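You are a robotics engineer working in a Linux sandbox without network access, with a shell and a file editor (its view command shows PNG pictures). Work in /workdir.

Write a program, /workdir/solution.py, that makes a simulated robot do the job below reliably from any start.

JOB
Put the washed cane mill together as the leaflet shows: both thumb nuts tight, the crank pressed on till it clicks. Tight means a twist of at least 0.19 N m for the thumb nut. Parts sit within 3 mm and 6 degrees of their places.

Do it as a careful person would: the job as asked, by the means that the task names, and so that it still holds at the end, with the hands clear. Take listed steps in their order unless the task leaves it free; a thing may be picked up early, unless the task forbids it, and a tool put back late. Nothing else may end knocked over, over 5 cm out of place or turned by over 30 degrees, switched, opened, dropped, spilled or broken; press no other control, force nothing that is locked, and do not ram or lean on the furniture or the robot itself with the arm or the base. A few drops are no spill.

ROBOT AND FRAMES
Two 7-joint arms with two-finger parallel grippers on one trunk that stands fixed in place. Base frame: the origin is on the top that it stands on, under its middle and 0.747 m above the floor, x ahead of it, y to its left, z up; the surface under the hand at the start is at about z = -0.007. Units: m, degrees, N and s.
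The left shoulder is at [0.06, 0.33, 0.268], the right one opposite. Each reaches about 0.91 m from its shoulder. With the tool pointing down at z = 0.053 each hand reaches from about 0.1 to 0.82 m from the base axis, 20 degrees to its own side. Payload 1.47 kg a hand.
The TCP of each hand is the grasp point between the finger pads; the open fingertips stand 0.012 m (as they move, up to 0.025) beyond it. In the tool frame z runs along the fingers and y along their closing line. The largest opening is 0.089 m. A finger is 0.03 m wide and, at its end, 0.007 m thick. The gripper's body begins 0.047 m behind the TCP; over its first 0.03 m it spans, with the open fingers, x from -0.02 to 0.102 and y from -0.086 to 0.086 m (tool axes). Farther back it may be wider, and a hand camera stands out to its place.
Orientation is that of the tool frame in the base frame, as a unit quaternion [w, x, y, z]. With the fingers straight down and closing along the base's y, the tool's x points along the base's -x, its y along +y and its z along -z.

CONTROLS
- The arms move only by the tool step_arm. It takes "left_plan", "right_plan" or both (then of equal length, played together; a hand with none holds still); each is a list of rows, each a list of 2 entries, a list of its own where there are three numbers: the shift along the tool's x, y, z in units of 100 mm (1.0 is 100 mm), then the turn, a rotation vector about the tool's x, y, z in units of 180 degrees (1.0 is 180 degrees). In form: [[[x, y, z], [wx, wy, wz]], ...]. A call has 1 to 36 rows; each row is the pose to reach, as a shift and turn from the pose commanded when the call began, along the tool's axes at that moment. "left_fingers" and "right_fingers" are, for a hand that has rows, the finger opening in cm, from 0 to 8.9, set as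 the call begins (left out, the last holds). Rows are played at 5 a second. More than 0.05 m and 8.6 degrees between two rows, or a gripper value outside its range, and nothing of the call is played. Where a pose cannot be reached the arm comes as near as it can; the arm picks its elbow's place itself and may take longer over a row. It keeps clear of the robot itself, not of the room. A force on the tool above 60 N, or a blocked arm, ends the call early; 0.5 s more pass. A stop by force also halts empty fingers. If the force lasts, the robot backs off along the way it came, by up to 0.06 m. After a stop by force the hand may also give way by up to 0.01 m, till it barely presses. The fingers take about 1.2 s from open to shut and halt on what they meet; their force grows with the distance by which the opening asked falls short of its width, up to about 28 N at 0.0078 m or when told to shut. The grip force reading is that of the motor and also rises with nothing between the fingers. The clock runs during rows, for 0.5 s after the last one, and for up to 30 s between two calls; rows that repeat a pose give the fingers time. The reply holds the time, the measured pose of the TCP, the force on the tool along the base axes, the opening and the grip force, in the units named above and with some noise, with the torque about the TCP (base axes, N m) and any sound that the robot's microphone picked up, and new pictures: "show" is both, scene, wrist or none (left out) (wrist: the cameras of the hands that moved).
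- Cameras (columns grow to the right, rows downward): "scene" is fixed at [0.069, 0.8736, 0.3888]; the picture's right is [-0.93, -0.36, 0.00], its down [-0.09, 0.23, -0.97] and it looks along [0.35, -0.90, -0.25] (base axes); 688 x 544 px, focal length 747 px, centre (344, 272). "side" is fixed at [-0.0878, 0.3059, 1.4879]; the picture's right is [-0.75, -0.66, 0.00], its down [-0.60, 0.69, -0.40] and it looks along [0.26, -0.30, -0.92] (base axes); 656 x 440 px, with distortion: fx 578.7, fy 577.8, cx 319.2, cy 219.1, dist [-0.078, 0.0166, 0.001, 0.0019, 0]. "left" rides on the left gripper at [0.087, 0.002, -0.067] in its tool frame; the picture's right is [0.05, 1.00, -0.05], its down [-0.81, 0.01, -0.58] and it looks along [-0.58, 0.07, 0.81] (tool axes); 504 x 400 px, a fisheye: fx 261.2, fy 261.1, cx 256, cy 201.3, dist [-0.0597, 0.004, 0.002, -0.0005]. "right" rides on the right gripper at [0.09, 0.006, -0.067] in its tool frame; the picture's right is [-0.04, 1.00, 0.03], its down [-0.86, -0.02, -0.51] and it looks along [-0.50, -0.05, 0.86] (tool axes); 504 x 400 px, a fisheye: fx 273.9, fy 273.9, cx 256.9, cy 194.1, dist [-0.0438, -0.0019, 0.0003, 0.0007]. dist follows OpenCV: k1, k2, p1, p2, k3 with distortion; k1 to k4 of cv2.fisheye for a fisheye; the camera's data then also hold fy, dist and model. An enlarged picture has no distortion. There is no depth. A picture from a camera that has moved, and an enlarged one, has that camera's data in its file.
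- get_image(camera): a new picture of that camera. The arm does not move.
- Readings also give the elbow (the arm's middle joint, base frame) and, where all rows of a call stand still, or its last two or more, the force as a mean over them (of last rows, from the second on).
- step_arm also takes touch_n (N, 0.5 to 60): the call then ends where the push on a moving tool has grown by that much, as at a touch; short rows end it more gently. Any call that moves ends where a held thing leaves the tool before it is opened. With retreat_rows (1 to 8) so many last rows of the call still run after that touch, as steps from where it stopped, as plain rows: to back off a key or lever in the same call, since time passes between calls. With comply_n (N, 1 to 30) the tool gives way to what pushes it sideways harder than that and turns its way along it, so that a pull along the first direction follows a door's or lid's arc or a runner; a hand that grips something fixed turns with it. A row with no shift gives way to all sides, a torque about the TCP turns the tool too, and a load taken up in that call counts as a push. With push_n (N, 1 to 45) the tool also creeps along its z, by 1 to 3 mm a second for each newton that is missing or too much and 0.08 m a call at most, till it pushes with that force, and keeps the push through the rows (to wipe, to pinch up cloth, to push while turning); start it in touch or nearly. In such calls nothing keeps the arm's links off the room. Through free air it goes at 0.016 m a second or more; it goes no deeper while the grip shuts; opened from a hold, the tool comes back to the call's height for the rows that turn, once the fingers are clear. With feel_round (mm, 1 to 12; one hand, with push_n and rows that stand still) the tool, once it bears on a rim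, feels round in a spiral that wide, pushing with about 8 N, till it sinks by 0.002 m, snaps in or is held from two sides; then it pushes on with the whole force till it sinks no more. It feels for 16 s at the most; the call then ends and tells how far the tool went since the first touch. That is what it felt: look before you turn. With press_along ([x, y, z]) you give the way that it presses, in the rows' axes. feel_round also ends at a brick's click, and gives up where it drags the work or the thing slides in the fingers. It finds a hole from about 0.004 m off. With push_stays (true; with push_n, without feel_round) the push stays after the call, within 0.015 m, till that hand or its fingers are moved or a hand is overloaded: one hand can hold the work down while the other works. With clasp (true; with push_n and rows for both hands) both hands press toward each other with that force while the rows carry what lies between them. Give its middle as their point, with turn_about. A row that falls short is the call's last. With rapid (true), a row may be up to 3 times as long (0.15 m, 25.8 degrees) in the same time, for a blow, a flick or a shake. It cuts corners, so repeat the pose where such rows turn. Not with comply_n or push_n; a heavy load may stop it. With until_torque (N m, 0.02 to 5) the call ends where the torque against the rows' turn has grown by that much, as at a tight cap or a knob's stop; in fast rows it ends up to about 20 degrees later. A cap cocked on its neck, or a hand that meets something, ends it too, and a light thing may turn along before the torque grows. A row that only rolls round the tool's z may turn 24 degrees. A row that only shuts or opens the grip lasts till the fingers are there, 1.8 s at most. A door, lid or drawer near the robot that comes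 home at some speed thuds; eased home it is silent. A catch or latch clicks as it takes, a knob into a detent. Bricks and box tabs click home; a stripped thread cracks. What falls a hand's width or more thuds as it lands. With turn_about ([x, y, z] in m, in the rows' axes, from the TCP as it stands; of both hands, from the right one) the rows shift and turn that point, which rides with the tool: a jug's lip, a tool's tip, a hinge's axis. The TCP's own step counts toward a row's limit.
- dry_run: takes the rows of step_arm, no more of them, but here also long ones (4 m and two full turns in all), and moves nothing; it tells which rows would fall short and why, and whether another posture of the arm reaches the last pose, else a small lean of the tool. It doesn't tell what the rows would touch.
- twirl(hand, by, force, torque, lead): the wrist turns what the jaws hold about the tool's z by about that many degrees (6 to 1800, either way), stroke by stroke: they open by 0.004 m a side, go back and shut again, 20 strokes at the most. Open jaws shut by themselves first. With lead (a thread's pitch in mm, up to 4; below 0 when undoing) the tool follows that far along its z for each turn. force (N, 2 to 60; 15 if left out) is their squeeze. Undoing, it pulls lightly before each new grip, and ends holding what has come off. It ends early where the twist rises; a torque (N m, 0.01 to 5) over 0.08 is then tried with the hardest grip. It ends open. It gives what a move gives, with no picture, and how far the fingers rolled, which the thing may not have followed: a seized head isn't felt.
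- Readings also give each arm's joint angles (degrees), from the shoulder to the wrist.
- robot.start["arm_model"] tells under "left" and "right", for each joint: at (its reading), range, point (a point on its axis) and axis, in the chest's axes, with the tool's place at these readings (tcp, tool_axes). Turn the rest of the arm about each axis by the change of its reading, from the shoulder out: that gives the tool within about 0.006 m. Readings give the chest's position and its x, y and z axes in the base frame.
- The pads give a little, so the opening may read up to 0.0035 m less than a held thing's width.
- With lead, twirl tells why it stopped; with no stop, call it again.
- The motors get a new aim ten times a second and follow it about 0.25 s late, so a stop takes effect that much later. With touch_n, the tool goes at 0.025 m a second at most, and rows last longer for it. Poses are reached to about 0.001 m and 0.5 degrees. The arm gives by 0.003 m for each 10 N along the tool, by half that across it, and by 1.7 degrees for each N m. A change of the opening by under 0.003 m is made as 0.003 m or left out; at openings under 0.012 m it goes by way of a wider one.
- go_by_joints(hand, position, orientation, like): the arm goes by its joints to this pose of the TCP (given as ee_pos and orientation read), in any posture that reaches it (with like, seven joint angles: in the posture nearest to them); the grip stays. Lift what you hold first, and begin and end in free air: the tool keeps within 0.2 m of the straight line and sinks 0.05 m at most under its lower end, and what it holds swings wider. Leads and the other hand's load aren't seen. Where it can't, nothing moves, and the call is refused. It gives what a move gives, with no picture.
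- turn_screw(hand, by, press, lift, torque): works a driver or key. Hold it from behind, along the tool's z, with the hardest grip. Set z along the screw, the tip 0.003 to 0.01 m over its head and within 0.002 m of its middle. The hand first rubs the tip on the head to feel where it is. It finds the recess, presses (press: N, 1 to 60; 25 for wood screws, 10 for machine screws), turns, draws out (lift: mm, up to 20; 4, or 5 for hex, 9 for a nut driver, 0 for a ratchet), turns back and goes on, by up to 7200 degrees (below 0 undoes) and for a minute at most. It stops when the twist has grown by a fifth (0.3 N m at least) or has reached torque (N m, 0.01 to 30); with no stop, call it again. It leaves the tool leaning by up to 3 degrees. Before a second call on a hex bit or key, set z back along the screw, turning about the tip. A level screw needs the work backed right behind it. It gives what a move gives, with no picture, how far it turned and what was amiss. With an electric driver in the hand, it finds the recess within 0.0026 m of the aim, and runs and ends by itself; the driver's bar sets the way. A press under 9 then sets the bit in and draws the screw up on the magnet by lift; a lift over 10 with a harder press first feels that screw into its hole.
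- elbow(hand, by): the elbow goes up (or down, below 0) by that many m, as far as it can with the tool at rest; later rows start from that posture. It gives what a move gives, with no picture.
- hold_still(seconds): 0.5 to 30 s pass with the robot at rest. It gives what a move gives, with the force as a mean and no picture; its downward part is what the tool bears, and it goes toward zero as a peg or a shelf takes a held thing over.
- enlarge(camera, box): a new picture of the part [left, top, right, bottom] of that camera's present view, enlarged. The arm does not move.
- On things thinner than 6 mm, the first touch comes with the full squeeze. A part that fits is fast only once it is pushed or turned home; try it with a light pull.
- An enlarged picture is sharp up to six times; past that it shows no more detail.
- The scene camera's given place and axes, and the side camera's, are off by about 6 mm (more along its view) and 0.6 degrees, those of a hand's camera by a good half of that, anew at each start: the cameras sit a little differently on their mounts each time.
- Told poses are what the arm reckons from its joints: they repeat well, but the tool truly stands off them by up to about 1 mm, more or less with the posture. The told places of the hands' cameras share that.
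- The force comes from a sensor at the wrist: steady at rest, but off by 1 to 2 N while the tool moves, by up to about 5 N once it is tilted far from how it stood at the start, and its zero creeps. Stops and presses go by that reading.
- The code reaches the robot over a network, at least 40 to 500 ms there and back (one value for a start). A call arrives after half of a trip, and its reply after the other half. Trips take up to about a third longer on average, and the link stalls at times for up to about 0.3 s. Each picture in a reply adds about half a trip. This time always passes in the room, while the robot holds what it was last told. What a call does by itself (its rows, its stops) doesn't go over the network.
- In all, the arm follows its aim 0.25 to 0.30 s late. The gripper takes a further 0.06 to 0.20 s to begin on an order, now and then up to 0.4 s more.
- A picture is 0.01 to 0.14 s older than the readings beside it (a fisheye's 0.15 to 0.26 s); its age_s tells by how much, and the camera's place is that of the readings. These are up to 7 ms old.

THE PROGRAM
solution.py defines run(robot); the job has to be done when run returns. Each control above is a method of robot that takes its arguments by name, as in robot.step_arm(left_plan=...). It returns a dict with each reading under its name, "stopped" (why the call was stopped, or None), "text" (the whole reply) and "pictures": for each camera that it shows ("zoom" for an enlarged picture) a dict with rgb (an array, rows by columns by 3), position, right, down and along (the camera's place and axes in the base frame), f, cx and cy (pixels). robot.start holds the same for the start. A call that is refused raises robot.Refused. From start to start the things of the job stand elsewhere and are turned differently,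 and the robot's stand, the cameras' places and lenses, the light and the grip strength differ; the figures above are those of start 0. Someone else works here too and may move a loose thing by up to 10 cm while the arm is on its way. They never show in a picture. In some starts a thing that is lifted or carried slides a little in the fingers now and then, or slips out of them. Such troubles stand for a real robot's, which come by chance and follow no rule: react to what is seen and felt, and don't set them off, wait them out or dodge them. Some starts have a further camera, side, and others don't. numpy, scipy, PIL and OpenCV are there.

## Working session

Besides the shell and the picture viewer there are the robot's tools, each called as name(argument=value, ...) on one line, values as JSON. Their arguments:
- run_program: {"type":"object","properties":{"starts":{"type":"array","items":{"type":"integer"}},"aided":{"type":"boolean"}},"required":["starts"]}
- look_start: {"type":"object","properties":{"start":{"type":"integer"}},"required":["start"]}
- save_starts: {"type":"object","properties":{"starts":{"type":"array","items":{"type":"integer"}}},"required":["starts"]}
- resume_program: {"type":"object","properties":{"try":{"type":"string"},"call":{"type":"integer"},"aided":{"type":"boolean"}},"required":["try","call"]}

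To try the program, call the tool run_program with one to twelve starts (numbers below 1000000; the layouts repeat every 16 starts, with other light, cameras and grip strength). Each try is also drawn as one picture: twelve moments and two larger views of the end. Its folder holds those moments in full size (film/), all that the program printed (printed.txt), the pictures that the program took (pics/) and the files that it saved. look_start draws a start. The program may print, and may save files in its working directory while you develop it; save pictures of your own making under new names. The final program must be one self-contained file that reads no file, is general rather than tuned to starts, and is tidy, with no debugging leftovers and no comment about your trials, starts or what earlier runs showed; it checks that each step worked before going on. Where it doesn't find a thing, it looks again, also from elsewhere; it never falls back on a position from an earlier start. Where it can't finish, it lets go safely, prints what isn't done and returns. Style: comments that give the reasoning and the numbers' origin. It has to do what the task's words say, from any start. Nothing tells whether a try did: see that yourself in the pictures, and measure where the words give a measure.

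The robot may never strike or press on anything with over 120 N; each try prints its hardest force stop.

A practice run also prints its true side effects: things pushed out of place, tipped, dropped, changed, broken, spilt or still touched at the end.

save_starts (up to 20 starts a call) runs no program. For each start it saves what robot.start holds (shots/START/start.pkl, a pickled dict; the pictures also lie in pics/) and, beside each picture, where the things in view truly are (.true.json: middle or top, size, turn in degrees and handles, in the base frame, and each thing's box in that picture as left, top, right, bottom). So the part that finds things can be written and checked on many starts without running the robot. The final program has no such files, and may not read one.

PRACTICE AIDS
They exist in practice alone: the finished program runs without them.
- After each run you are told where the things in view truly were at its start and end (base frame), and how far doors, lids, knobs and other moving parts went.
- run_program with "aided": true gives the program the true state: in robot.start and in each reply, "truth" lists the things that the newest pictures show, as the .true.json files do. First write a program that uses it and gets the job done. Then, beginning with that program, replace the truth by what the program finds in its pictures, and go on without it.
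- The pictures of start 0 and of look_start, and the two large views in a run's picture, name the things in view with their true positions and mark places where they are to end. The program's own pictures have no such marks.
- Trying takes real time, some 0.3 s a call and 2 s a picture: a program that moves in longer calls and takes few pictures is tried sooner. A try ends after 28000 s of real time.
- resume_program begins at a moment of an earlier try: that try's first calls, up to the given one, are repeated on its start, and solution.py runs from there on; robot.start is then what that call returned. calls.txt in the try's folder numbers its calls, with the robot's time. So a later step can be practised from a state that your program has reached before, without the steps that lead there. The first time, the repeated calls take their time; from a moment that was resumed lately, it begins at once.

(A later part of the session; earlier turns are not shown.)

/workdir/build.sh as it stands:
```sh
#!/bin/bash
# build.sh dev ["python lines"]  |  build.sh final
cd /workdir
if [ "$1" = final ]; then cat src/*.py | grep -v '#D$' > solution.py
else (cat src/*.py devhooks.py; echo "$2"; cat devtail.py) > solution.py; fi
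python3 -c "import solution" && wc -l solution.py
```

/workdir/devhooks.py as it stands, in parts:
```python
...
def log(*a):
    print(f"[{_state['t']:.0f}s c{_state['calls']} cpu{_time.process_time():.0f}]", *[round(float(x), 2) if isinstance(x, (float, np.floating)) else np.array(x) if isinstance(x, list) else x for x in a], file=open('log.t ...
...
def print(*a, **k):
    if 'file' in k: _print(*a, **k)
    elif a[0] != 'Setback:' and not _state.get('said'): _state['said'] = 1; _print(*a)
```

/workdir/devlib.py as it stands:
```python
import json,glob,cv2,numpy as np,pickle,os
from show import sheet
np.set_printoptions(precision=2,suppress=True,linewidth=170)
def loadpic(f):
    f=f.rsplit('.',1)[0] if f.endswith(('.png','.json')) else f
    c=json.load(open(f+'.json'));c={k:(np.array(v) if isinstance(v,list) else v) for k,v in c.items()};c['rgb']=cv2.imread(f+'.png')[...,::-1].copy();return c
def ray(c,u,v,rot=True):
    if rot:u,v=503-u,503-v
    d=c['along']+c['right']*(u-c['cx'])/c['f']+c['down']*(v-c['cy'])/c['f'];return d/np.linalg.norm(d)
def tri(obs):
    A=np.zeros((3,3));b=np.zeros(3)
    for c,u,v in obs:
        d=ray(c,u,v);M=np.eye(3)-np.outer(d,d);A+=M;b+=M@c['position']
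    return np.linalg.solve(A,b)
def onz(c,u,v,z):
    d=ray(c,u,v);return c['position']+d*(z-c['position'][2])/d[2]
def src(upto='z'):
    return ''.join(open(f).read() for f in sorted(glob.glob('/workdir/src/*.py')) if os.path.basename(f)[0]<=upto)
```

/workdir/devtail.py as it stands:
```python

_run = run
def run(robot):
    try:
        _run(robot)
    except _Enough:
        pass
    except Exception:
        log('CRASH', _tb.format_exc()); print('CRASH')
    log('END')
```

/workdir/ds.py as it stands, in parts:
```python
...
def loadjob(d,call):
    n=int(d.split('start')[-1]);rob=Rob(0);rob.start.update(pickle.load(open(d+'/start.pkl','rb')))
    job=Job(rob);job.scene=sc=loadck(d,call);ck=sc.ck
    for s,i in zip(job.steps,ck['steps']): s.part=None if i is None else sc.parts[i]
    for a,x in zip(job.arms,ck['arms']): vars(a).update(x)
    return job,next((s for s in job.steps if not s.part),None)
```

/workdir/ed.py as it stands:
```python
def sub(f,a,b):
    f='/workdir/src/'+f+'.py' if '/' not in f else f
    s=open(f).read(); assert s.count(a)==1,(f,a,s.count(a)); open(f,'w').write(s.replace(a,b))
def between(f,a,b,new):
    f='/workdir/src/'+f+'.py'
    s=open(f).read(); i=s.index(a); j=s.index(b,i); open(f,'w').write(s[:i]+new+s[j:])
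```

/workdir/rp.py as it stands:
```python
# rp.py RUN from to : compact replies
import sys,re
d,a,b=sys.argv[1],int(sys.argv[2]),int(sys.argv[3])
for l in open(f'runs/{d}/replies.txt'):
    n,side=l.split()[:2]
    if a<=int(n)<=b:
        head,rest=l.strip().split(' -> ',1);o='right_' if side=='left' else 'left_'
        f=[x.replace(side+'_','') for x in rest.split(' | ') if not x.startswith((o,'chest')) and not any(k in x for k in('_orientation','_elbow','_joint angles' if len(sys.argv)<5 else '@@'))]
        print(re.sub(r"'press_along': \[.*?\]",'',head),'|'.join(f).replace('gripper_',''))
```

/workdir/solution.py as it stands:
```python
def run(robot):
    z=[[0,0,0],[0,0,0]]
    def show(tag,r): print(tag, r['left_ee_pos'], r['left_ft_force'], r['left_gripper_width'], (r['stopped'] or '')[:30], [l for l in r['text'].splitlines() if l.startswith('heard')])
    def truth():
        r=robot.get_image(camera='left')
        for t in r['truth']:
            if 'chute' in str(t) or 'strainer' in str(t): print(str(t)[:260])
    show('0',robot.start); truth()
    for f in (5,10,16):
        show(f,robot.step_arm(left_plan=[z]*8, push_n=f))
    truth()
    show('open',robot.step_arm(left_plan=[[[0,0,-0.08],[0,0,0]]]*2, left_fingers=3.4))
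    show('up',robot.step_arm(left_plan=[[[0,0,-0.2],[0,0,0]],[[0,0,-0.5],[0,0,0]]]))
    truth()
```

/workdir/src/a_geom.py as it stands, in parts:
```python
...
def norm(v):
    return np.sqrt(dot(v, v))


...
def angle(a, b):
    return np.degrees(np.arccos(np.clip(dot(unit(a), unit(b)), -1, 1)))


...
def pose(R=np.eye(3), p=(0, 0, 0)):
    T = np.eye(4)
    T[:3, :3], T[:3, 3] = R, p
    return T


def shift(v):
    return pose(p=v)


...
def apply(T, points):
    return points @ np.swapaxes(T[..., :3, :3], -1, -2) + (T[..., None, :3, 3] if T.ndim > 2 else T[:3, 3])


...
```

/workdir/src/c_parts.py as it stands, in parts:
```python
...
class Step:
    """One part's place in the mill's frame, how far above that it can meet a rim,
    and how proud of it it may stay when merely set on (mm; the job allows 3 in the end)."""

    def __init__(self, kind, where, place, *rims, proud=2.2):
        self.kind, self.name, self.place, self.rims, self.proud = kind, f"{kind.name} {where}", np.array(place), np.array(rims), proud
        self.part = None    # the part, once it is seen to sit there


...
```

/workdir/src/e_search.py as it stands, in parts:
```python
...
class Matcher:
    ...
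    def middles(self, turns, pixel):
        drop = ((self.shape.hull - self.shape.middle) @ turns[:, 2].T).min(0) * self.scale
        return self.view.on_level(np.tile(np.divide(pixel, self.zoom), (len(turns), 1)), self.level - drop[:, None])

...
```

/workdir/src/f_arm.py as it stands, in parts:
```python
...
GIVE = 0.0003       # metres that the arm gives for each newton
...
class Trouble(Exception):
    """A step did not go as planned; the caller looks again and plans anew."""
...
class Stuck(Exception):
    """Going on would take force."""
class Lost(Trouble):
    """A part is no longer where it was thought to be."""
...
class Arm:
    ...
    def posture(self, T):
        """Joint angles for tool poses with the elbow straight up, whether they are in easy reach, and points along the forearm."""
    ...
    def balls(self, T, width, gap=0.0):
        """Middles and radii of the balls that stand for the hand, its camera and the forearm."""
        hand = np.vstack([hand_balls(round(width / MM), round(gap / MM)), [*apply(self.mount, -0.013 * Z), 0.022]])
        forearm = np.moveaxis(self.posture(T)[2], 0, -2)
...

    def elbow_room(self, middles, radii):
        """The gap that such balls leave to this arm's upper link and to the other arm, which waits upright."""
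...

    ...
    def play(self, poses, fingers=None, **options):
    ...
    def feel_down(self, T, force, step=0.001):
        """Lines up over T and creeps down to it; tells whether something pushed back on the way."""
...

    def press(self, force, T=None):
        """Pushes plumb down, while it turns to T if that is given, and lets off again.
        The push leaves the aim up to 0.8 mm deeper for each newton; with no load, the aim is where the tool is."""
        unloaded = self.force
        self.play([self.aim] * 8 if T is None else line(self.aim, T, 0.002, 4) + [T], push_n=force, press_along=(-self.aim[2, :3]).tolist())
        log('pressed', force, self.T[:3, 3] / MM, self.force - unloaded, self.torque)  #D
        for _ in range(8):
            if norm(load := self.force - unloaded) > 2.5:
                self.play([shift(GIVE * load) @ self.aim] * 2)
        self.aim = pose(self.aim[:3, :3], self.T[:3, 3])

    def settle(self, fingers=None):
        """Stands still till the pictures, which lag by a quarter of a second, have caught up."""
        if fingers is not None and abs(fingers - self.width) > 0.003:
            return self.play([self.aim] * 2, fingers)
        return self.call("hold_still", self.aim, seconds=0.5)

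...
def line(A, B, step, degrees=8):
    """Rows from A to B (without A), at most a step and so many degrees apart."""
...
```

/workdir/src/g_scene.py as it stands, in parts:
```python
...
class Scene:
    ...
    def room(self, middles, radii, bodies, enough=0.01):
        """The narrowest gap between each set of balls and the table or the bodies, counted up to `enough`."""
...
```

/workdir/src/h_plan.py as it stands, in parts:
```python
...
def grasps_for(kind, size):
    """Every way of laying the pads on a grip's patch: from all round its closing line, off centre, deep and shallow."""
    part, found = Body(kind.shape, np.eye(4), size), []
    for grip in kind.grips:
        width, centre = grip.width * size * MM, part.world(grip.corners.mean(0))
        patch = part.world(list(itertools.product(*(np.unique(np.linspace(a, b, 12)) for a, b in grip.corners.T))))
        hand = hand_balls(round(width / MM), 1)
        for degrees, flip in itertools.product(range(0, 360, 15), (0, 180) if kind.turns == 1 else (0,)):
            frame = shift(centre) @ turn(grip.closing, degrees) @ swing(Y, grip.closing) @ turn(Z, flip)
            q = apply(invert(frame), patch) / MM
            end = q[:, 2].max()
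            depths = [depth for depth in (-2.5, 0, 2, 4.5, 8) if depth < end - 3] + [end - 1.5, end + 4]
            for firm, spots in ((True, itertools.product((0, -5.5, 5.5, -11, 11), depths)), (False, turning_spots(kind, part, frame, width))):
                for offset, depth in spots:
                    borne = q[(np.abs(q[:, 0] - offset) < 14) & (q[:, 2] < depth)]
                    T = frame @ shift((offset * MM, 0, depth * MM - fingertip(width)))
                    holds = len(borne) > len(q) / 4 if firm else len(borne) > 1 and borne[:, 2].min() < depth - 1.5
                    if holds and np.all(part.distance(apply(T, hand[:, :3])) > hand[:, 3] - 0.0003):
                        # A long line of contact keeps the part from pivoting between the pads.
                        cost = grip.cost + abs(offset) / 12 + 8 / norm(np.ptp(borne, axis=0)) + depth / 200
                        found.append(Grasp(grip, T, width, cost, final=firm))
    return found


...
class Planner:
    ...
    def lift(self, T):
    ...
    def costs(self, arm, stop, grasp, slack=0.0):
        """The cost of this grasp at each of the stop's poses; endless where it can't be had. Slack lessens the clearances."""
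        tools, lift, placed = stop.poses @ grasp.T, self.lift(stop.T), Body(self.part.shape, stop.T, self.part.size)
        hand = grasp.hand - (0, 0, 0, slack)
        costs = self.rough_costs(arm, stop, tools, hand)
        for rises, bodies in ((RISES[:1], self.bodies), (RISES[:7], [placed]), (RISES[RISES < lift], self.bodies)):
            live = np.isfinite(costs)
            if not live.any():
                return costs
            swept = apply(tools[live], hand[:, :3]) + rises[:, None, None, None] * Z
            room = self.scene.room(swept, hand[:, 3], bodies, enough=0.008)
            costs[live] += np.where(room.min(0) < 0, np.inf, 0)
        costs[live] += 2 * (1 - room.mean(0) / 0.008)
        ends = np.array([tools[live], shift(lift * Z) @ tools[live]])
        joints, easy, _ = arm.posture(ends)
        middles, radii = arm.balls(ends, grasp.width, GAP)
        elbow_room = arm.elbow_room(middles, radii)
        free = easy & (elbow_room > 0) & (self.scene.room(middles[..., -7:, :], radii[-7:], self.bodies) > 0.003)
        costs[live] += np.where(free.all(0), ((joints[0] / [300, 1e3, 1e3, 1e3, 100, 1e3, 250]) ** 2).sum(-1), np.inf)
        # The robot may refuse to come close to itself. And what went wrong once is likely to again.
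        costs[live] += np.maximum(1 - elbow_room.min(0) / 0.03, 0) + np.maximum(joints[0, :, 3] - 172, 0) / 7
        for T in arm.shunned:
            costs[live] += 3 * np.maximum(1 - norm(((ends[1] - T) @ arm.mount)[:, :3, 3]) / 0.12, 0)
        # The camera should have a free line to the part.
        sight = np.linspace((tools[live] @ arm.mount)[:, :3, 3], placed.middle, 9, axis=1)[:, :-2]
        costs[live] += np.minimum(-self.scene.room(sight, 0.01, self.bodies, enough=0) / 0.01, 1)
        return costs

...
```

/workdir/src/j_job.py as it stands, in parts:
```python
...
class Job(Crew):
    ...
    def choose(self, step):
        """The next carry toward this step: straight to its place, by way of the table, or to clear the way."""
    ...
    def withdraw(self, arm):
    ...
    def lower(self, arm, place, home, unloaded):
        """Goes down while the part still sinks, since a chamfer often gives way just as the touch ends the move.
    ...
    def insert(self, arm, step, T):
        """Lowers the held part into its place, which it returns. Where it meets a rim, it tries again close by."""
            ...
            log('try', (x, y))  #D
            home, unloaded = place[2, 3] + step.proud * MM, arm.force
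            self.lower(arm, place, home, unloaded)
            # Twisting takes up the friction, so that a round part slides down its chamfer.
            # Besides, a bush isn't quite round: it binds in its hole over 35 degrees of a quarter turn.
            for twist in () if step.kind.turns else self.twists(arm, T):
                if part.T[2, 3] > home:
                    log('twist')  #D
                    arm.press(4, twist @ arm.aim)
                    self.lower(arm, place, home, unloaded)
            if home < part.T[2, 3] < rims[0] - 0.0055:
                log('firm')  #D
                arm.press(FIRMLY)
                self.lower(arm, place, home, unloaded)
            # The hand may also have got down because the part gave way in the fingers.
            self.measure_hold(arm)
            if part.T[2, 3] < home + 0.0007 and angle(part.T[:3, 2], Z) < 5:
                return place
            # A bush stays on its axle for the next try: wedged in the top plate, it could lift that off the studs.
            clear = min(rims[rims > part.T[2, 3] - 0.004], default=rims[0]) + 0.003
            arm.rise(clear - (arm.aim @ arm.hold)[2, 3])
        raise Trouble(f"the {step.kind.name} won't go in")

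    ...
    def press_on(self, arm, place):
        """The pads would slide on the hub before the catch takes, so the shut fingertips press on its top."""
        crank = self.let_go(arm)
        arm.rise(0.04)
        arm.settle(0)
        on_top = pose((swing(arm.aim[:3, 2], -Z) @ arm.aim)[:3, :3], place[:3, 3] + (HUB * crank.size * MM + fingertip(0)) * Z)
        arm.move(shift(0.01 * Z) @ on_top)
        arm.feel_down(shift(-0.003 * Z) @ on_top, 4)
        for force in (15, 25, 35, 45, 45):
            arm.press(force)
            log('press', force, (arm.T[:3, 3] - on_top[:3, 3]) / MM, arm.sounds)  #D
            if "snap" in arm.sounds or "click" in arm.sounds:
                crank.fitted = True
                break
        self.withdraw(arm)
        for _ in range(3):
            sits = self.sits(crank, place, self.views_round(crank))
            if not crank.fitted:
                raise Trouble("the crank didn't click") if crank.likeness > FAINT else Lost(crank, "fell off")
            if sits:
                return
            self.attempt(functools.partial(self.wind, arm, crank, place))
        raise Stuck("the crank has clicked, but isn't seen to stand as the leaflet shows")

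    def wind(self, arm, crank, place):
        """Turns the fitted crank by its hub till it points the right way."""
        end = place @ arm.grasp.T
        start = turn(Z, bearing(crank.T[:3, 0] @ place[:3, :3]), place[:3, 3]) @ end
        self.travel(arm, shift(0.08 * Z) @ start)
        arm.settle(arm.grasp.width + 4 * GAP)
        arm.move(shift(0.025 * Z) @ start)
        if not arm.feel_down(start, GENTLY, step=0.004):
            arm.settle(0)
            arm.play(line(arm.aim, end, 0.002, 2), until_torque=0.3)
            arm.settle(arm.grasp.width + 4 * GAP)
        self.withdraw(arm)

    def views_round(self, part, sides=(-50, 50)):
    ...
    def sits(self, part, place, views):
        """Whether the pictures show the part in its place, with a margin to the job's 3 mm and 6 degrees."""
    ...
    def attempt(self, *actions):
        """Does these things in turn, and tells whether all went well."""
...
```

resume_program(try="029_start0", call=513, aided=true)

```text
start 0: the program ran to its end; ended at 684 s after 8 calls; force stops 0; side effects: none; picture: runs/031_start0/film.png
truly, at the start (base frame, m): short-axle roller middle [0.48, -0.138, 0.051], turned -14.0 degrees; long-axle roller middle [0.346, 0.36, 0.063], turned -150.0 degrees; short-axle roller middle [0.139, -0.002, 0.051], turned -66.0 degrees; flanged bush middle [0.22, -0.025, 0.003], turned -8.0 degrees; flanged bush middle [0.244, -0.084, 0.003], turned -116.0 degrees; flanged bush middle [0.543, -0.065, 0.003], turned 47.0 degrees; flanged bush middle [0.424, -0.05, 0.003], turned -96.0 degrees; flanged bush middle [0.48, 0.319, 0.003], turned 169.0 degrees; flanged bush middle [0.585, 0.104, 0.003], turned 61.0 degrees; mill top plate middle [0.201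, -0.431, 0.014], turned -91.0 degrees; feed plate middle [0.333, -0.521, 0.035], turned -94.0 degrees; juice chute middle [0.407, -0.664, 0.002], turned -176.0 degrees; tasting cup middle [0.444, -0.415, 0.008], turned -5.0 degrees; juice strainer middle [0.276, -0.66, 0.002], turned -48.0 degrees; thumb nut middle [0.351, -0.389, 0.006], turned -127.0 degrees; thumb nut middle [0.429, -0.552, 0.001], turned -20.0 degrees
truly, at the end (base frame, m): short-axle roller middle [0.34, -0.083, 0.092], turned -3.0 degrees; long-axle roller middle [0.331, -0.139, 0.104], turned 151.0 degrees; short-axle roller middle [0.322, -0.193, 0.092], turned -106.0 degrees; flanged bush middle [0.22, -0.025, 0.003], turned -8.0 degrees; flanged bush middle [0.34, -0.083, 0.04], turned -125.0 degrees; flanged bush middle [0.331, -0.139, 0.04], turned 35.0 degrees; flanged bush middle [0.449, -0.113, 0.003], turned 132.0 degrees; flanged bush middle [0.322, -0.193, 0.04], turned 51.0 degrees; flanged bush middle [0.585, 0.104, 0.003], turned 61.0 degrees; mill top plate middle [0.201, -0.431, 0.014], turned -91.0 degrees; feed plate middle [0.291, -0.104, 0.064], turned 81.0 degrees; juice chute middle [0.253, -0.185, 0.038], turned -99.0 degrees; tasting cup middle [0.217, -0.179, 0.012], turned 172.0 degrees; juice strainer middle [0.217, -0.179, 0.027], turned 137.0 degrees; thumb nut middle [0.351, -0.389, 0.006], turned -127.0 degrees; thumb nut middle [0.429, -0.552, 0.001], turned -20.0 degrees
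0 [0.2478, -0.1837, 0.0743] [-0.4, -0.7, -0.2] 0.0272 stopped in row 18 (left hand): []
{'name': 'juice chute', 'centre': [0.253, -0.185, 0.041], 'size': [0.027, 0.059, 0.028], 'yaw': -99.0, 'tilt': 4, 'foot_top_z': [0.025, 0.057]}
{'name': 'juice strainer', 'centre': [0.217, -0.179, 0.027], 'size': [0.054, 0.054, 0.019], 'yaw': 137.0, 'tilt': 0, 'foot_top_z': [0.018, 0.037]}
5 [0.2478, -0.1839, 0.074] [-1.6, 2.1, 4.9] 0.0272  []
10 [0.248, -0.1843, 0.0733] [-3.3, 4.4, 10.5] 0.0272  []
16 [0.248, -0.1846, 0.0725] [-3.3, 5.7, 14.9] 0.0272  []
{'name': 'juice chute', 'centre': [0.253, -0.185, 0.039], 'size': [0.027, 0.059, 0.028], 'yaw': -99.0, 'tilt': 4, 'foot_top_z': [0.023, 0.055]}
{'name': 'juice strainer', 'centre': [0.217, -0.179, 0.027], 'size': [0.054, 0.054, 0.019], 'yaw': 137.0, 'tilt': 0, 'foot_top_z': [0.018, 0.037]}
open [0.2478, -0.1836, 0.0713] [-0.3, -0.6, -0.4] 0.0344  []
up [0.2461, -0.1834, 0.1211] [-0.3, -0.2, -0.5] 0.0344  []
{'name': 'juice chute', 'centre': [0.253, -0.185, 0.038], 'size': [0.027, 0.059, 0.028], 'yaw': -99.0, 'tilt': 4, 'foot_top_z': [0.022, 0.054]}
{'name': 'juice strainer', 'centre': [0.217, -0.179, 0.027], 'size': [0.054, 0.054, 0.019], 'yaw': 137.0, 'tilt': 0, 'foot_top_z': [0.018, 0.037]}
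```

```bash
cd /workdir; ./build.sh dev >/dev/null; export OPENBLAS_NUM_THREADS=1; grep -n "def " ds.py; grep -h -B8 "can't be put" runs/029_start1/log.txt | grep -v home | cut -c1-200; cat > t_marg.py <<'E'
import sys,ds,numpy as np
from solution import *
np.set_printoptions(precision=1,suppress=True,linewidth=150)
for d,call in (('029_start0',454),('029_start4',426),('029_start1',int(sys.argv[1]))):
    job=ds.loadjob('runs/'+d,call)
    step=next(s for s in job.steps if not s.part)
    job.locate=lambda *a:None; job.views_round=lambda *a:[]
    c=job.choose(step); arm,g,p=c.arm,c.grasp,c.planner
    cs=p.costs(arm,c.stop,g); T=c.stop.poses[cs.argmin()]@g.T
    ends=np.array([T,shift(p.lift(c.stop.T)*Z)@T]); j,e,_=arm.posture(ends); m,r=arm.balls(ends,g.width,GAP)
    print(d,step.name,arm.side,round(c.cost,2),'grasp',g.T[:3,3]/MM,'lean',angle(T[:3,2],-Z),'\n',j,'\n elbow',arm.elbow_room(m,r)/MM,'fore',job.scene.room(m[...,-7:,:],r[-7:],p.bodies)/MM,'hand',job.scene.room(apply(T,g.hand[:,:3]),g.hand[:,3],p.bodies)/MM, 'flange',norm((T[:3,3]-WRIST_BACK*T[:3,2]-arm.shoulder)[:2]))
E
python3 t_marg.py $(grep "== carry crank" runs/029_start1/log.txt | head -2 | tail -1 | sed 's/.* c\([0-9]*\) cpu.*/\1/') 2>&1 | tail -20
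```

```text
5:def log(*a): pass
7:def records(f):
13:def mkview(d,r,C=None,gains=None):
16:def truth(n):
23:    def __init__(s,n): s.start=pickle.load(open(f'shots/{n}/start.pkl','rb'))
26:def survey(n):
29:def overlay(v,bodies,others=(),col=(255,0,255),im=None):
35:def cropv(v,middle,r,bodies=(),others=(),S=300):
41:def loadck(d,call=None,parts=True):
50:def views(d,a,b): return [mkview(d,r) for r in records(d+'/views.pkl') if a<=r['call']<=b]
51:def loadjob(d,call):
[1209s c636 cpu66] == carry crank clicked onto the long axle | crank [ 426.91 -186.74    9.26] right cost 14.1 w 18.9 lean 45.45 45.18 [ 0.14  0.01 -0.  ]
[1214s c640 cpu66] locate crank 0.89 181 [-0.31 -0.2  -0.28] tilt 89.47 z -1.47
[1218s c642 cpu67] locate crank 0.87 249 [ 0.01 -0.34  0.93] tilt 90.03 z -0.5
[1223s c645 cpu67] closed 18.9 for 18.79 [ 1.7 -0.2  0. ]
[1227s c647 cpu67] hold 0.86 237 [-0.07 -0.11  0.11] [0.19 1.36 0.6 ]
[1227s c647 cpu67] TROUBLE the crank can't be put there as it is held
Traceback (most recent call last):
  File "/workdir/t_marg.py", line 6, in <module>
    step=next(s for s in job.steps if not s.part)
                         ^^^^^^^^^
AttributeError: 'tuple' object has no attribute 'steps'
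```

```bash
cd /workdir && export OPENBLAS_NUM_THREADS=1; sed -n 41,70p ds.py | cut -c1-220; sed -i "s/job=ds.loadjob('runs\/'+d,call)/job=ds.loadjob('runs\/'+d,call)[0]/" t_marg.py; python3 t_marg.py 636 2>&1 | tail -20
```

```text
def loadck(d,call=None,parts=True):
    cks=sorted(int(os.path.basename(f)[2:-4]) for f in glob.glob(d+'/ck*.pkl'))
    c=cks[0] if call is None else max(k for k in cks if k<=call)
    ck=pickle.load(open(f'{d}/ck{c}.pkl','rb'));sc=Scene();sc.mill=Part(MILL,ck['M'],ck['size']);K={k.name:k for k in KINDS}
    sc.stand = ck.get('stand') or [(x, 202 + y, z) for x in (119, 551) for y, z in LEAFLET_SECTION]; sc.furniture.append(Shape([Convex(sc.stand)], step=10))
    if parts:
        for k,T,fitted,like in ck['parts']:
            p=Part(K[k],T,ck['size']);p.fitted,p.likeness=fitted,like;sc.parts.append(p)
    sc.ck=ck;return sc
def views(d,a,b): return [mkview(d,r) for r in records(d+'/views.pkl') if a<=r['call']<=b]
def loadjob(d,call):
    n=int(d.split('start')[-1]);rob=Rob(0);rob.start.update(pickle.load(open(d+'/start.pkl','rb')))
    job=Job(rob);job.scene=sc=loadck(d,call);ck=sc.ck
    for s,i in zip(job.steps,ck['steps']): s.part=None if i is None else sc.parts[i]
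    for a,x in zip(job.arms,ck['arms']): vars(a).update(x)
    return job,next((s for s in job.steps if not s.part),None)
029_start0 chute in the small slot right 6.11 grasp [ -0.  -11.   44.9] lean 0.013803825917214532 
 [[  36.5  -28.5   -0.   173.3    0.    35.2 -134.2]
 [  36.5  -48.3   -0.   152.8    0.    75.6 -134.1]] 
 elbow [123.8 109.8] fore [ 4.8 10. ] hand 2.451011467874246 flange 0.24326497833793356
```

```bash
cd /workdir && export OPENBLAS_NUM_THREADS=1; sed -i "s/(('029_start0',454),/(/" t_marg.py; python3 t_marg.py 636; echo rc $?; cat devhooks.py | cut -c1-200 | head -70
```

```text
029_start4 chute in the small slot right 5.31 grasp [-0.   0.  31.2] lean 0.0 
 [[ 79.7   1.7   0.  156.7   0.   21.6   4.7]
 [ 79.7 -26.4  -0.  142.2  -0.   64.2   4.7]] 
 elbow [151.3 101.6] fore [10. 10.] hand 5.303237721775015 flange 0.33531181011112704
rc 0

# ---- dev only
import pickle, time as _time, traceback as _tb
np.set_printoptions(precision=2, suppress=True, linewidth=200)
_state = dict(t=0.0, n=0, calls=0, truth=None)
def log(*a):
    print(f"[{_state['t']:.0f}s c{_state['calls']} cpu{_time.process_time():.0f}]", *[round(float(x), 2) if isinstance(x, (float, np.floating)) else np.array(x) if isinstance(x, list) else x for x in 
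_call, _look = Arm.call, Arm.look
def _dcall(self, control, aim=None, **k):
    _state['calls'] += 1
    try: r = _call(self, control, aim, **k)
    except Refusal as e:
        _state['calls'] -= 1; log('REFUSED', str(e)[:200], self.side, k.get('position'), k.get('like')); raise
    _state['t'] = r['t']
    opts = {a: b for a, b in k.items() if not a.endswith('_plan') and a not in ('position', 'orientation', 'like', 'hand')}
    print(_state['calls'], self.side, control, opts, '->', r['text'].replace('\n', ' | '), file=open('replies.txt', 'a'))
    return r
def _dlook(self, points):
    _state['calls'] += 1
    v = _look(self, points)
    v.n = _state['n'] = _state['n'] + 1
    with open('views.pkl', 'ab') as f:
        pickle.dump(dict(n=v.n, call=_state['calls'], side=self.side, T=self.T, w=self.width, C=v.T, gains=self.gains, f=v.f, cx=v.centre[0] + .5, cy=v.centre[1] + .5), f)
    return v
Arm.call, Arm.look = _dcall, _dlook
# checkpoints: state before each carry, for resume_program (RESUME = path of a ck file)
import os as _os
RESUME = None
def _checkpoint(self):
    sc = self.scene
    pickle.dump(dict(calls=_state['calls'], M=sc.mill.T, stand=getattr(sc, 'stand', None), size=sc.mill.size, parts=[(p.kind.name, p.T, p.fitted, p.likeness) for p in sc.parts],
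                     steps=[sc.parts.index(s.part) if s.part else None for s in self.steps],
                     arms=[dict(mount=a.mount, correction=a.correction, gains=a.gains, parked=a.parked) for a in self.arms]), open(f"ck{_state['calls']}.pkl", 'wb'))
    if not _os.path.exists('start.pkl'):
        st = self.arms[0].robot.start
        pickle.dump(dict(arm_model=st['arm_model'], pictures={s: st['pictures'][s] for s in ('left', 'right')}), open('start.pkl', 'wb'))
Job.checkpoint = _checkpoint
def restore(job, f):
    ck = pickle.load(open(f, 'rb')); sc = job.scene; sc.mill = Part(MILL, ck['M'], ck['size']); K = {k.name: k for k in KINDS}
    sc.stand = ck.get('stand') or [(x, 202 + y, z) for x in (119, 551) for y, z in LEAFLET_SECTION]; sc.furniture.append(Shape([Convex(sc.stand)], step=10))
    for k, T, fitted, like in ck['parts']:
        p = Part(K[k], T, ck['size']); p.fitted, p.likeness = fitted, like; sc.parts.append(p)
    for s, i in zip(job.steps, ck['steps']): s.part = None if i is None else sc.parts[i]
    for a, d in zip(job.arms, ck['arms']): vars(a).update(d)
    _state['calls'] = ck['calls']
_init, _look_round, _advance = Job.__init__, Job.look_round, Job.advance
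def _dinit(self, robot):
    if RESUME: robot.start.update(pickle.load(open(_os.path.dirname(RESUME) + '/start.pkl', 'rb')))
    _init(self, robot)
Job.__init__ = _dinit
Job.look_round = lambda self: restore(self, RESUME) if RESUME else _look_round(self)
UPTO = 99
class _Enough(Exception): pass
def _dadvance(self, step):
    if self.steps.index(step) >= UPTO: raise _Enough
    _advance(self, step)
Job.advance = _dadvance
_print = print
def print(*a, **k):
    if 'file' in k: _print(*a, **k)
    elif a[0] != 'Setback:' and not _state.get('said'): _state['said'] = 1; _print(*a)
```

```bash
cd /workdir && export OPENBLAS_NUM_THREADS=1; cat > /tmp/e1.py <<'E'
import sys; sys.path.insert(0,'/workdir')
from ed import *
sub('h_plan',"""                        # A long line of contact keeps the part from pivoting between the pads.
                        cost = grip.cost + abs(offset) / 12 + 8 / norm(np.ptp(borne, axis=0)) + depth / 200
""","""                        # A long line of contact keeps the part from pivoting, and a deep one from shooting out.
                        shallow = max(8 - (depth - borne[:, 2].min()), 0)
                        cost = grip.cost + abs(offset) / 12 + 8 / norm(np.ptp(borne, axis=0)) + shallow / 3 + depth / 200
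""")
sub('h_plan',"""        free = easy & (elbow_room > 0) & (self.scene.room(middles[..., -7:, :], radii[-7:], self.bodies) > 0.003)
""","""        arm_room = np.minimum(elbow_room, self.scene.room(middles[..., -7:, :], radii[-7:], self.bodies) - 0.005)
        free = easy & (arm_room > -2 * slack)
""")
between('f_arm',"    def press(self","    def settle(",'''    def press(self, force, unloaded, T=None):
        """Pushes plumb down, while it turns to T if that is given, and lets off again till the force reads as unloaded.
        The push leaves the aim up to 0.8 mm deeper for each newton; with no load, the aim is where the tool is."""
        rows = [self.aim] * 10 if T is None else line(self.aim, T, 0.002, 4) + [T]
        self.play(rows, push_n=force, press_along=(-self.aim[2, :3]).tolist())
        log('pressed', force, self.T[:3, 3] / MM, self.force - unloaded, self.torque)  #D
        for _ in range(12):
            if norm(load := self.force - unloaded) > 2.5:
                self.play([shift(GIVE * load) @ self.aim] * 2)
        self.aim = pose(self.aim[:3, :3], self.T[:3, 3])

''')
E
python3 /tmp/e1.py; cat ed.py; sed -n '/def press/,/def settle/p' src/f_arm.py | tail -5; cat src/i_crew.py | cut -c1-200
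```

```text
def sub(f,a,b):
    f='/workdir/src/'+f+'.py' if '/' not in f else f
    s=open(f).read(); assert s.count(a)==1,(f,a,s.count(a)); open(f,'w').write(s.replace(a,b))
def between(f,a,b,new):
    f='/workdir/src/'+f+'.py'
    s=open(f).read(); i=s.index(a); j=s.index(b,i); open(f,'w').write(s[:i]+new+s[j:])
            if norm(load := self.force - unloaded) > 2.5:
                self.play([shift(GIVE * load) @ self.aim] * 2)
        self.aim = pose(self.aim[:3, :3], self.T[:3, 3])

    def settle(self, fingers=None):
# ----------------------------------------------------------------------------
# Getting about, and looking round
# ----------------------------------------------------------------------------

SIGHT = unit((-0.36, 0, 1))     # in the tool frame: 20 degrees off the tool, it passes clear of the open fingers
ATTITUDES = np.array([turn(Z, side) @ turn(Y, slant) @ turn(Z, heading - side) @ DOWN @ swing(SIGHT, Z)
                      for slant in (0, 15, 30, 45) for side in range(0, 360 if slant else 1, 30)
                      for heading in range(0, 360, 15)])


class Crew:
    """The two arms in their scene. One works at a time, while the other waits out at its side."""

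    def __init__(self, robot):
        self.arms, self.scene = [Arm(robot, side) for side in ("left", "right")], Scene()

    def passable(self, arm, poses):
        middles, radii = arm.balls(poses, arm.width)
        if np.any(arm.elbow_room(middles, radii) < 0):
            return False
        if arm.held:
            load = apply(arm.hold, arm.held.shape.skin * arm.held.size * MM)
            middles, radii = np.concatenate([middles, apply(poses, load)], axis=-2), np.r_[radii, [0.003] * len(load)]
        return np.all(self.scene.room(middles, radii, self.scene.bodies(arm.held)) > 0.008)

    def swing(self, arm, T):
        """Swings over to T: directly if that way is free, else with the hand drawn in."""
        def free(stops):
            postures = [arm.joints] + [arm.posture(stop)[0] for stop in stops]
            way = [arm.tool_at(joints) for a, b in itertools.pairwise(postures) for joints in np.linspace(a, b, 14)[1:]]
            return self.passable(arm, np.array(way[:-1]))

        start, end = arm.held_out(arm.joints[0], 0.3), arm.held_out(arm.posture(T)[0][0], 0.3)
        for stops in itertools.chain(filter(free, ([T], [start, T], [end, T])), [[start, end, T]] * 2):
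            if len(stops) > 1: log('via', len(stops), free(stops))  #D
            with contextlib.suppress(Refusal):
                for stop in stops:
                    arm.swing_to(stop)
                return
        arm.shunned.append(T)
        raise Refusal("the arm finds no way there")

    def park(self, arm):
        if not arm.parked:
            self.swing(arm, arm.held_out(70 * np.sign(arm.shoulder[1]), 0.42))
            arm.parked = True

    def travel(self, arm, T):
        self.park(self.arms[arm is self.arms[0]])
        arm.parked = False
        self.swing(arm, T)

    def stand_over(self, target, distance, toward=Z, heading=0, arms=None):
        """Brings a camera to look at the target, from as nearly that direction as it can, and returns its arm.
        The hand's heading counts from the line that runs from the shoulder out to the target."""
        choices = []
        for arm in arms or self.arms:
            poses, back = ATTITUDES.copy(), -ATTITUDES[:, :3, :3] @ SIGHT
            poses[:, :3, 3] = target + distance * back - poses[:, :3, :3] @ arm.mount[:3, 3]
            joints, easy, _ = arm.posture(poses)
            # In degrees off the direction: a twisted wrist, the own shoulder in the picture and a change of arms cost too.
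            cramped = np.maximum(0.22 - norm((target + back * 0.28 - arm.shoulder)[:, :2]), 0)
            cost = (angle(back, toward) + np.abs(joints[:, 4]) / 4 + 200 * cramped + 8 * arm.parked
                    + np.abs(wrap(bearing(poses[:, :3, 0]) - bearing(target - arm.shoulder) - heading)) / 6)
            usable = easy & (poses[:, 2, 3] > self.scene.ceiling + 0.03)
            choices += zip(cost[usable], itertools.repeat(arm), poses[usable])
        for _, arm, T in sorted(choices, key=lambda choice: choice[0]):
            if self.passable(arm, T):
                with contextlib.suppress(Refusal):
                    self.travel(arm, T)
                    arm.settle(WIDEST)
                    return arm
        raise Trouble("there is no place to look from")

    def find_mill(self):
        """Looks along the table, from the middle outward, for the mill's base."""
        for y in (0.0, -0.2, 0.2, -0.45, 0.45):
            target = np.array([0.35, y, 0])
            arm = self.stand_over(target, 0.55)
            for _, (mill, *_) in search(arm.look(ball(target, 0.36)[[0, 1, 3, 4]]), [MILL], 0, 1)[:2]:
                view = arm.look(ball(mill.middle, 1.15 * mill.radius))
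                for reach in (0.016, 0.006):
                    fit(mill, [view], reach=reach, give=(0.02,) * 3, lean=(1, 1, 10))
                log('mill', y, mill.support, mill.seen, mill.T[:3, 3] / MM, bearing(mill.T[:3, 0]))  #D
                if mill.support > 0.55 and mill.seen > 400:
                    self.scene.mill = mill
                    return
        raise Trouble("the mill's base is nowhere to be seen")

    def calibrate(self):
        """The hands' cameras sit some millimetres off their told places, and the holes leave about one.
        So each camera sees the mill from seven sides, and what makes all views agree is taken as true:
        the cameras' places, the mill's pose and the kit's size."""
        mill, sightings = self.scene.mill, []
        for arm in sorted(self.arms, key=lambda arm: arm.parked):
            target = mill.world((0, -25, 50))
            for distance, slant, side, heading in ((0.52, 10, 180, 0), (0.33, 20, 110, 110), (0.48, 45, 100, 110), (0.38, 45, 0, 0),
                                                   (0.30, 20, 0, 0), (0.48, 45, -100, -110), (0.33, 20, -110, -110)):
                toward = (turn(Z, bearing(target - arm.shoulder) + side) @ turn(Y, slant))[:3, 2]
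                self.stand_over(target, distance, toward, heading, [arm])
                view = arm.look(ball(mill.middle, 1.05 * mill.radius))
                sightings.append((arm, view, view.T, Part(MILL, mill.T, mill.size)))
            arm.gains = colour_gains([view for owner, view, _, _ in sightings if owner is arm])
        marks = np.array([(-100, 0, 150), (100, 0, 150), (-100, -50, 40), (100, 30, 40)])

        def unpack(x):
            placed = shift(x[12:15] * MM) @ turn(x[15:18], about=mill.T[:3, 3]) @ level
            return {arm: shift(c[:3] * MM) @ turn(c[3:]) for arm, c in zip(self.arms, (x[:6], x[6:12]))}, placed, 1 + x[18] / 100

        def misfit(x):
            corrections, T, size = unpack(x)
            # One picture can't tell a large mill from a near one: the marks scale about the lens.
            errors = [seen * size - apply(invert(told @ corrections[arm]) @ T, marks * size * MM) for arm, told, seen in good]
            return np.r_[np.ravel(np.divide(errors, (0.0004, 0.0004, 0.0008))), x[:12] / np.tile([3, 3, 5, 0.4, 0.4, 0.4], 2), x[15:17] / 0.05, x[18] / 3]

        for reach in (0.014, 0.003):
            good = [(arm, told, apply(invert(view.T), seen.world(marks)) / seen.size) for arm, view, told, seen in sightings
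                    if fit(seen, [view], reach=reach, give=(0.02,) * 3, lean=(1, 1, 2)) > 0.5]
            log('calib', [round(s.support, 2) for *_, s in sightings])  #D
            if any(sum(owner is arm for owner, _, _ in good) < 3 for arm in self.arms):
                raise Trouble("the mill's base doesn't show clearly enough")
            level = shift(mill.T[:3, 3]) @ turn(Z, bearing(mill.T[:3, 0]))
            solution = least_squares(misfit, np.zeros(19), loss="soft_l1", f_scale=1.5)
            log(solution.x.round(2), 'rms', np.std(solution.fun[:-15]) / 2, np.abs(solution.fun[:-15]).reshape(-1, 12).max(1) / 2)  #D
            corrections, mill.T, mill.size = unpack(solution.x)
            for arm, view, told, seen in sightings:
                arm.correction, view.T, seen.T, seen.size = corrections[arm], told @ corrections[arm], mill.T, mill.size

    def survey_views(self, sideways):
        """Pictures of the whole table from six places, at about two pixels a millimetre."""
        mill = self.scene.mill
        for x, y in ((-400, -175), (-400, 175), (0, 175), (0, -175), (400, -175), (400, 130))[::1 if sideways < 0 else -1]:
            arm = self.stand_over(mill.world((x, y, 0)), 0.52, mill.T[:3, :3] @ (sideways, 0.4 if y < 0 else -0.1, 1))
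            for dx, dy in itertools.product((-100, 100), (-90, 90)):
                yield arm.look(mill.world([(x + dx + a, y + dy + b, 0) for a in (-135, 135) for b in (-125, 125)]))

    def survey(self, fallen=False):
        """Looks the table over from two sides, and from further ones while parts are missing."""
        views = []
        for sides in ((-0.3, 0.3), (0,), (-0.6, 0.6)):
            views += [view for side in sides for view in self.survey_views(side)]
            self.scene.find_leaflet(views)
            self.scene.recognise(views, fallen)
            if not any(map(self.scene.short_of, KINDS)):
                break
            fallen = True

    def review(self, arm, point, *without):
        """Checks that the loose parts within the hand's sweep round a point still lie as they did."""
        scene = self.scene
        for part in scene.loose():
            skin = part.world(part.shape.skin)
            if part not in without and norm((skin - point)[:, :2]).min() < 0.13 and arm.faces(skin).all():
                if views := scene.showing(part, [arm.close_up(part)], 0.7):
                    seen = Part(part.kind, part.T, part.size)
                    scene.likeness(seen, views, give=(0.005, 0.005, 0.001), lean=(2, 2, 10), instead_of=part)
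                    log('review', part.kind.name, seen.likeness, 'was', part.likeness, (seen.middle - part.middle) / MM)  #D
                    if seen.likeness < 0.55 * min(part.likeness, SURE):
                        raise Lost(part, "isn't where it was seen")
                    part.T = seen.T

    def seek(self):
        """Looks round the places where parts went missing: they may have been moved by 0.1 m, or have rolled."""
        scene = self.scene
        while scene.lost:
            place, views = scene.lost.pop(), []
            for sides in (((0, -0.3), (0, 0.3)), ((-0.3, 0), (0.3, 0))):
                if any(map(scene.short_of, KINDS)):
                    for side in sides:
                        arm = self.stand_over(place, 0.45, (*side, 1))
                        views += [arm.look(ball(place + (x, y, 0), 0.14)) for x in (-0.07, 0.07) for y in (-0.07, 0.07)]
                    scene.recognise(views, fallen=True)
```

```bash
cd /workdir && export OPENBLAS_NUM_THREADS=1; cat > /tmp/e2.py <<'E'
import sys; sys.path.insert(0,'/workdir')
from ed import *
sub('j_job',"arm.press(4, twist @ arm.aim)","arm.press(4, unloaded, twist @ arm.aim)")
sub('j_job',"""            if home < part.T[2, 3] < rims[0] - 0.0055:
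                log('firm')  #D
                arm.press(FIRMLY)
                self.lower(arm, place, home, unloaded)
""","""            # Once its seat guides it, a part may be pushed harder. In a snug seat it creeps down by a millimetre a push.
            before = rims[0] - 0.005
            while (place[2, 3] - 0.001 if step.snug else home) < part.T[2, 3] < before - 0.0005:
                before = part.T[2, 3]
                arm.press(FIRMLY, unloaded)
                log('firm', (before - place[2, 3]) / MM, (part.T[2, 3] - place[2, 3]) / MM)  #D
                self.lower(arm, place, home, unloaded)
""")
between('j_job',"        arm.feel_down(shift(-0.003 * Z) @ on_top, 4)","        end = place @ arm.grasp.T",'''        # The arm gives by up to 0.8 mm a newton, so it has to aim deep. Catches take 42 N at the most.
        for force in (20, 32, 44, 53):
            arm.feel_down(shift(-0.045 * Z) @ on_top, force, step=0.0016)
            log('press', force, (arm.T[:3, 3] - on_top[:3, 3]) / MM, arm.sounds, arm.force)  #D
            if "snap" in arm.sounds or "click" in arm.sounds:
                break
        else:
            self.withdraw(arm)
            self.sits(crank, place, self.views_round(crank))
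            raise Trouble("the crank didn't click") if crank.likeness > FAINT else Lost(crank, "fell off")
        crank.fitted = True
        if not any(self.attempt(self.clear_hands, functools.partial(self.set_crank, arm, crank, place)) for _ in range(3)):
            raise Stuck("the crank has clicked, but isn't seen to stand as the leaflet shows")

    def set_crank(self, arm, crank, place):
        """Looks at the fitted crank, and turns it by its hub if it doesn't point the right way."""
        if self.sits(crank, place, self.views_round(crank)):
            return
''')
sub('j_job',"""            arm.settle(arm.grasp.width + 4 * GAP)
        self.withdraw(arm)
""","""            arm.settle(arm.grasp.width + 4 * GAP)
        self.withdraw(arm)
        if not self.sits(crank, place, self.views_round(crank)):
            raise Trouble("the crank doesn't point to the right post")
""")
sub('c_parts','''    """One part's place in the mill's frame, how far above that it can meet a rim,
    and how proud of it it may stay when merely set on (mm; the job allows 3 in the end)."""

    def __init__(self, kind, where, place, *rims, proud=2.2):
        self.kind, self.name, self.place, self.rims, self.proud = kind, f"{kind.name} {where}", np.array(place), np.array(rims), proud
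''','''    """One part's place in the mill's frame, how far above that it can meet a rim,
    and how proud of it it may seem while still in the hand (mm; the job allows 3 in the end)."""

    def __init__(self, kind, where, place, *rims, proud=2.2):
        self.kind, self.name, self.place, self.rims, self.proud = kind, f"{kind.name} {where}", np.array(place), np.array(rims), proud
        self.snug = kind in (BUSH, FEED_PLATE, CHUTE)     # too light to sink home in a close fit
''')
E
python3 /tmp/e2.py; ./build.sh dev "RESUME='/workdir/runs/029_start0/ck815.pkl'"
```

```text
2029 solution.py
```

resume_program(try="029_start0", call=815, aided=true)

```text
start 0: the program ran to its end; ended at 3302 s after 1688 calls; force stops 0; side effects: none; picture: runs/032_start0/film.png
truly, at the start (base frame, m): short-axle roller middle [0.48, -0.138, 0.051], turned -14.0 degrees; long-axle roller middle [0.346, 0.36, 0.063], turned -150.0 degrees; short-axle roller middle [0.139, -0.002, 0.051], turned -66.0 degrees; flanged bush middle [0.22, -0.025, 0.003], turned -8.0 degrees; flanged bush middle [0.244, -0.084, 0.003], turned -116.0 degrees; flanged bush middle [0.543, -0.065, 0.003], turned 47.0 degrees; flanged bush middle [0.424, -0.05, 0.003], turned -96.0 degrees; flanged bush middle [0.48, 0.319, 0.003], turned 169.0 degrees; flanged bush middle [0.585, 0.104, 0.003], turned 61.0 degrees; mill top plate middle [0.201, -0.431, 0.014], turned -91.0 degrees; feed plate middle [0.333, -0.521, 0.035], turned -94.0 degrees; juice chute middle [0.407, -0.664, 0.002], turned -176.0 degrees; tasting cup middle [0.444, -0.415, 0.008], turned -5.0 degrees; juice strainer middle [0.276, -0.66, 0.002], turned -48.0 degrees; thumb nut middle [0.351,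 -0.389, 0.006], turned -127.0 degrees; thumb nut middle [0.429, -0.552, 0.001], turned -20.0 degrees
truly, at the end (base frame, m): short-axle roller middle [0.34, -0.083, 0.092], turned -3.0 degrees; long-axle roller middle [0.331, -0.139, 0.104], turned 151.0 degrees; short-axle roller middle [0.322, -0.194, 0.092], turned -106.0 degrees; flanged bush middle [0.339, -0.084, 0.137], turned -36.0 degrees; flanged bush middle [0.34, -0.083, 0.04], turned -125.0 degrees; flanged bush middle [0.322, -0.194, 0.137], turned -144.0 degrees; flanged bush middle [0.33, -0.14, 0.137], turned 36.0 degrees; mill top plate middle [0.33, -0.139, 0.133], turned 81.0 degrees; feed plate middle [0.291, -0.104, 0.064], turned 81.0 degrees; juice chute middle [0.253, -0.185, 0.04], turned -99.0 degrees; tasting cup middle [0.217, -0.179, 0.012], turned 172.0 degrees; juice strainer middle [0.217, -0.179, 0.027], turned 137.0 degrees; thumb nut middle [0.313, -0.246, 0.147], turned 40.0 degrees; thumb nut middle [0.348, -0.03, 0.147], turned -160.0 degrees; mill crank middle [0.548, -0.318, 0.006], turned 125.0 degrees
Not done: crank clicked onto the long axle
```

```bash
cd /workdir && tail -n 32 runs/032_start0/log.txt | cut -c1-170
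```

```text
[2460s c1766 cpu439] leaflet 214
[2460s c1766 cpu439] [110 552] [202.52 201.76]
[2460s c1766 cpu496] TROUBLE no crank is to be seen
[2536s c1839 cpu497] leaflet 215
[2536s c1839 cpu497] [110 554] [202.59 201.77]
[2574s c1875 cpu514] leaflet 214
[2574s c1875 cpu514] [112 554] [202.17 202.  ]
[2664s c1950 cpu544] leaflet 214
[2664s c1950 cpu544] [110 552] [202.77 201.73]
[2664s c1950 cpu595] TROUBLE no crank is to be seen
[2740s c2023 cpu596] leaflet 214
[2740s c2023 cpu596] [110 552] [202.54 201.74]
[2778s c2059 cpu614] leaflet 214
[2778s c2059 cpu614] [110 552] [202.38 201.81]
[2865s c2134 cpu642] leaflet 214
[2865s c2134 cpu642] [110 552] [202.69 201.66]
[2865s c2134 cpu693] TROUBLE no crank is to be seen
[2941s c2207 cpu694] leaflet 215
[2941s c2207 cpu694] [114 558] [202.   202.17]
[2980s c2243 cpu712] leaflet 214
[2980s c2243 cpu712] [110 552] [202.3  201.85]
[3067s c2318 cpu743] leaflet 214
[3067s c2318 cpu743] [110 552] [202.52 201.74]
[3067s c2318 cpu794] TROUBLE no crank is to be seen
[3143s c2391 cpu795] leaflet 216
[3143s c2391 cpu795] [112 558] [202.2  202.04]
[3184s c2427 cpu812] leaflet 214
[3184s c2427 cpu812] [110 552] [202.38 201.81]
[3268s c2502 cpu841] leaflet 214
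[3268s c2502 cpu841] [110 552] [202.77 201.64]
[3268s c2502 cpu890] TROUBLE no crank is to be seen
[3302s c2503 cpu890] END
```

```bash
cd /workdir && head -n 48 runs/032_start0/log.txt | grep -v " home " | cut -c1-170; grep -c . runs/032_start0/replies.txt; python3 rp.py 032_start0 839 848 x | cut -c1-420
```

```text
[1446s c816 cpu2] == carry crank clicked onto the long axle | crank [420.25 400.2   18.99] left cost 4.74 w 24.5 lean 4.64 0.01 final
[1451s c820 cpu2] locate crank 0.0 245 [-2.79  0.26  0.07] tilt 7.46 z -3.68
[1451s c820 cpu2] TROUBLE the crank isn't where it was seen
[1527s c919 cpu10] leaflet 216
[1527s c919 cpu10] [112 558] [202.11 202.11]
[1566s c955 cpu26] leaflet 214
[1566s c955 cpu26] [112 554] [202.13 202.02]
[1652s c1030 cpu54] leaflet 214
[1652s c1030 cpu54] [110 552] [202.52 201.74]
[1652s c1030 cpu102] TROUBLE no crank is to be seen
[1728s c1103 cpu103] leaflet 216
[1728s c1103 cpu103] [112 558] [203.02 202.08]
[1766s c1139 cpu119] leaflet 213
[1766s c1139 cpu119] [112 552] [202.36 201.82]
[1849s c1214 cpu144] leaflet 214
[1849s c1214 cpu144] [110 552] [203.01 201.81]
[1849s c1214 cpu193] TROUBLE no crank is to be seen
[1924s c1287 cpu194] leaflet 215
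[1924s c1287 cpu194] [110 554] [202.63 201.76]
[1963s c1323 cpu210] leaflet 213
[1963s c1323 cpu210] [112 552] [202.27 201.86]
[2049s c1398 cpu240] leaflet 214
[2049s c1398 cpu240] [110 552] [202.64 201.69]
[2049s c1398 cpu287] TROUBLE no crank is to be seen
[2127s c1471 cpu288] leaflet 215
[2127s c1471 cpu288] [112 556] [202.77 201.87]
[2167s c1507 cpu305] leaflet 213
[2167s c1507 cpu305] [112 552] [202.34 201.83]
[2254s c1582 cpu335] leaflet 214
[2254s c1582 cpu335] [110 552] [202.82 201.66]
[2254s c1582 cpu387] TROUBLE no crank is to be seen
[2331s c1655 cpu388] leaflet 215
[2331s c1655 cpu388] [110 554] [202.34 201.83]
[2372s c1691 cpu408] leaflet 214
[2372s c1691 cpu408] [112 554] [202.19 201.96]
[2460s c1766 cpu439] leaflet 214
[2460s c1766 cpu439] [110 552] [202.52 201.76]
[2460s c1766 cpu496] TROUBLE no crank is to be seen
[2536s c1839 cpu497] leaflet 215
[2536s c1839 cpu497] [110 554] [202.59 201.77]
[2574s c1875 cpu514] leaflet 214
[2574s c1875 cpu514] [112 554] [202.17 202.  ]
[2664s c1950 cpu544] leaflet 214
[2664s c1950 cpu544] [110 552] [202.77 201.73]
[2664s c1950 cpu595] TROUBLE no crank is to be seen
[2740s c2023 cpu596] leaflet 214
[2740s c2023 cpu596] [110 552] [202.54 201.74]
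591
840 right go_by_joints {} t: 1472.4|ee_pos: [0.2032, -0.7249, 0.3776]|ft_force: [0.0, 0.3, 0.3]|torque: [-0.07, -0.04, -0.01]|width: 0.0888|force: 0.1|joint angles: [-68.9, -10.4, -1.0, 103.5, -0.2, 87.1, 0.3]
841 left go_by_joints {} t: 1475.2|ee_pos: [0.4543, 0.3884, 0.3522]|ft_force: [-0.1, -1.0, -0.8]|torque: [0.15, -0.03, 0.01]|width: 0.0888|force: 0.0|joint angles: [-5.9, -19.2, 0.1, 117.1, -4.6, 77.6, 9.5]
842 left hold_still {'seconds': 0.5} t: 1476.2|ee_pos: [0.4542, 0.3883, 0.3522]|ft_force: [0.0, -0.9, -0.5]|mean force: [-0.17, -0.98, -0.81]|torque: [0.14, -0.01, 0.01]|width: 0.0888|force: 0.1|joint angles: [-5.9, -19.2, 0.1, 117.1, -4.6, 77.6, 9.6]
847 left go_by_joints {} t: 1483.9|ee_pos: [0.3523, 0.4261, 0.3822]|ft_force: [-0.3, -0.1, -0.9]|torque: [-0.03, -0.02, 0.01]|width: 0.0888|force: 0.0|joint angles: [-29.0, -20.0, -0.8, 111.1, 13.9, 104.2, -39.4]
848 left hold_still {'seconds': 0.5} t: 1484.9|ee_pos: [0.3523, 0.4262, 0.3822]|ft_force: [-0.3, -0.2, -1.1]|mean force: [-0.35, -0.08, -0.95]|torque: [-0.03, -0.03, 0.01]|width: 0.0888|force: 0.1|joint angles: [-29.0, -20.0, -0.8, 111.0, 13.9, 104.2, -39.4]
```

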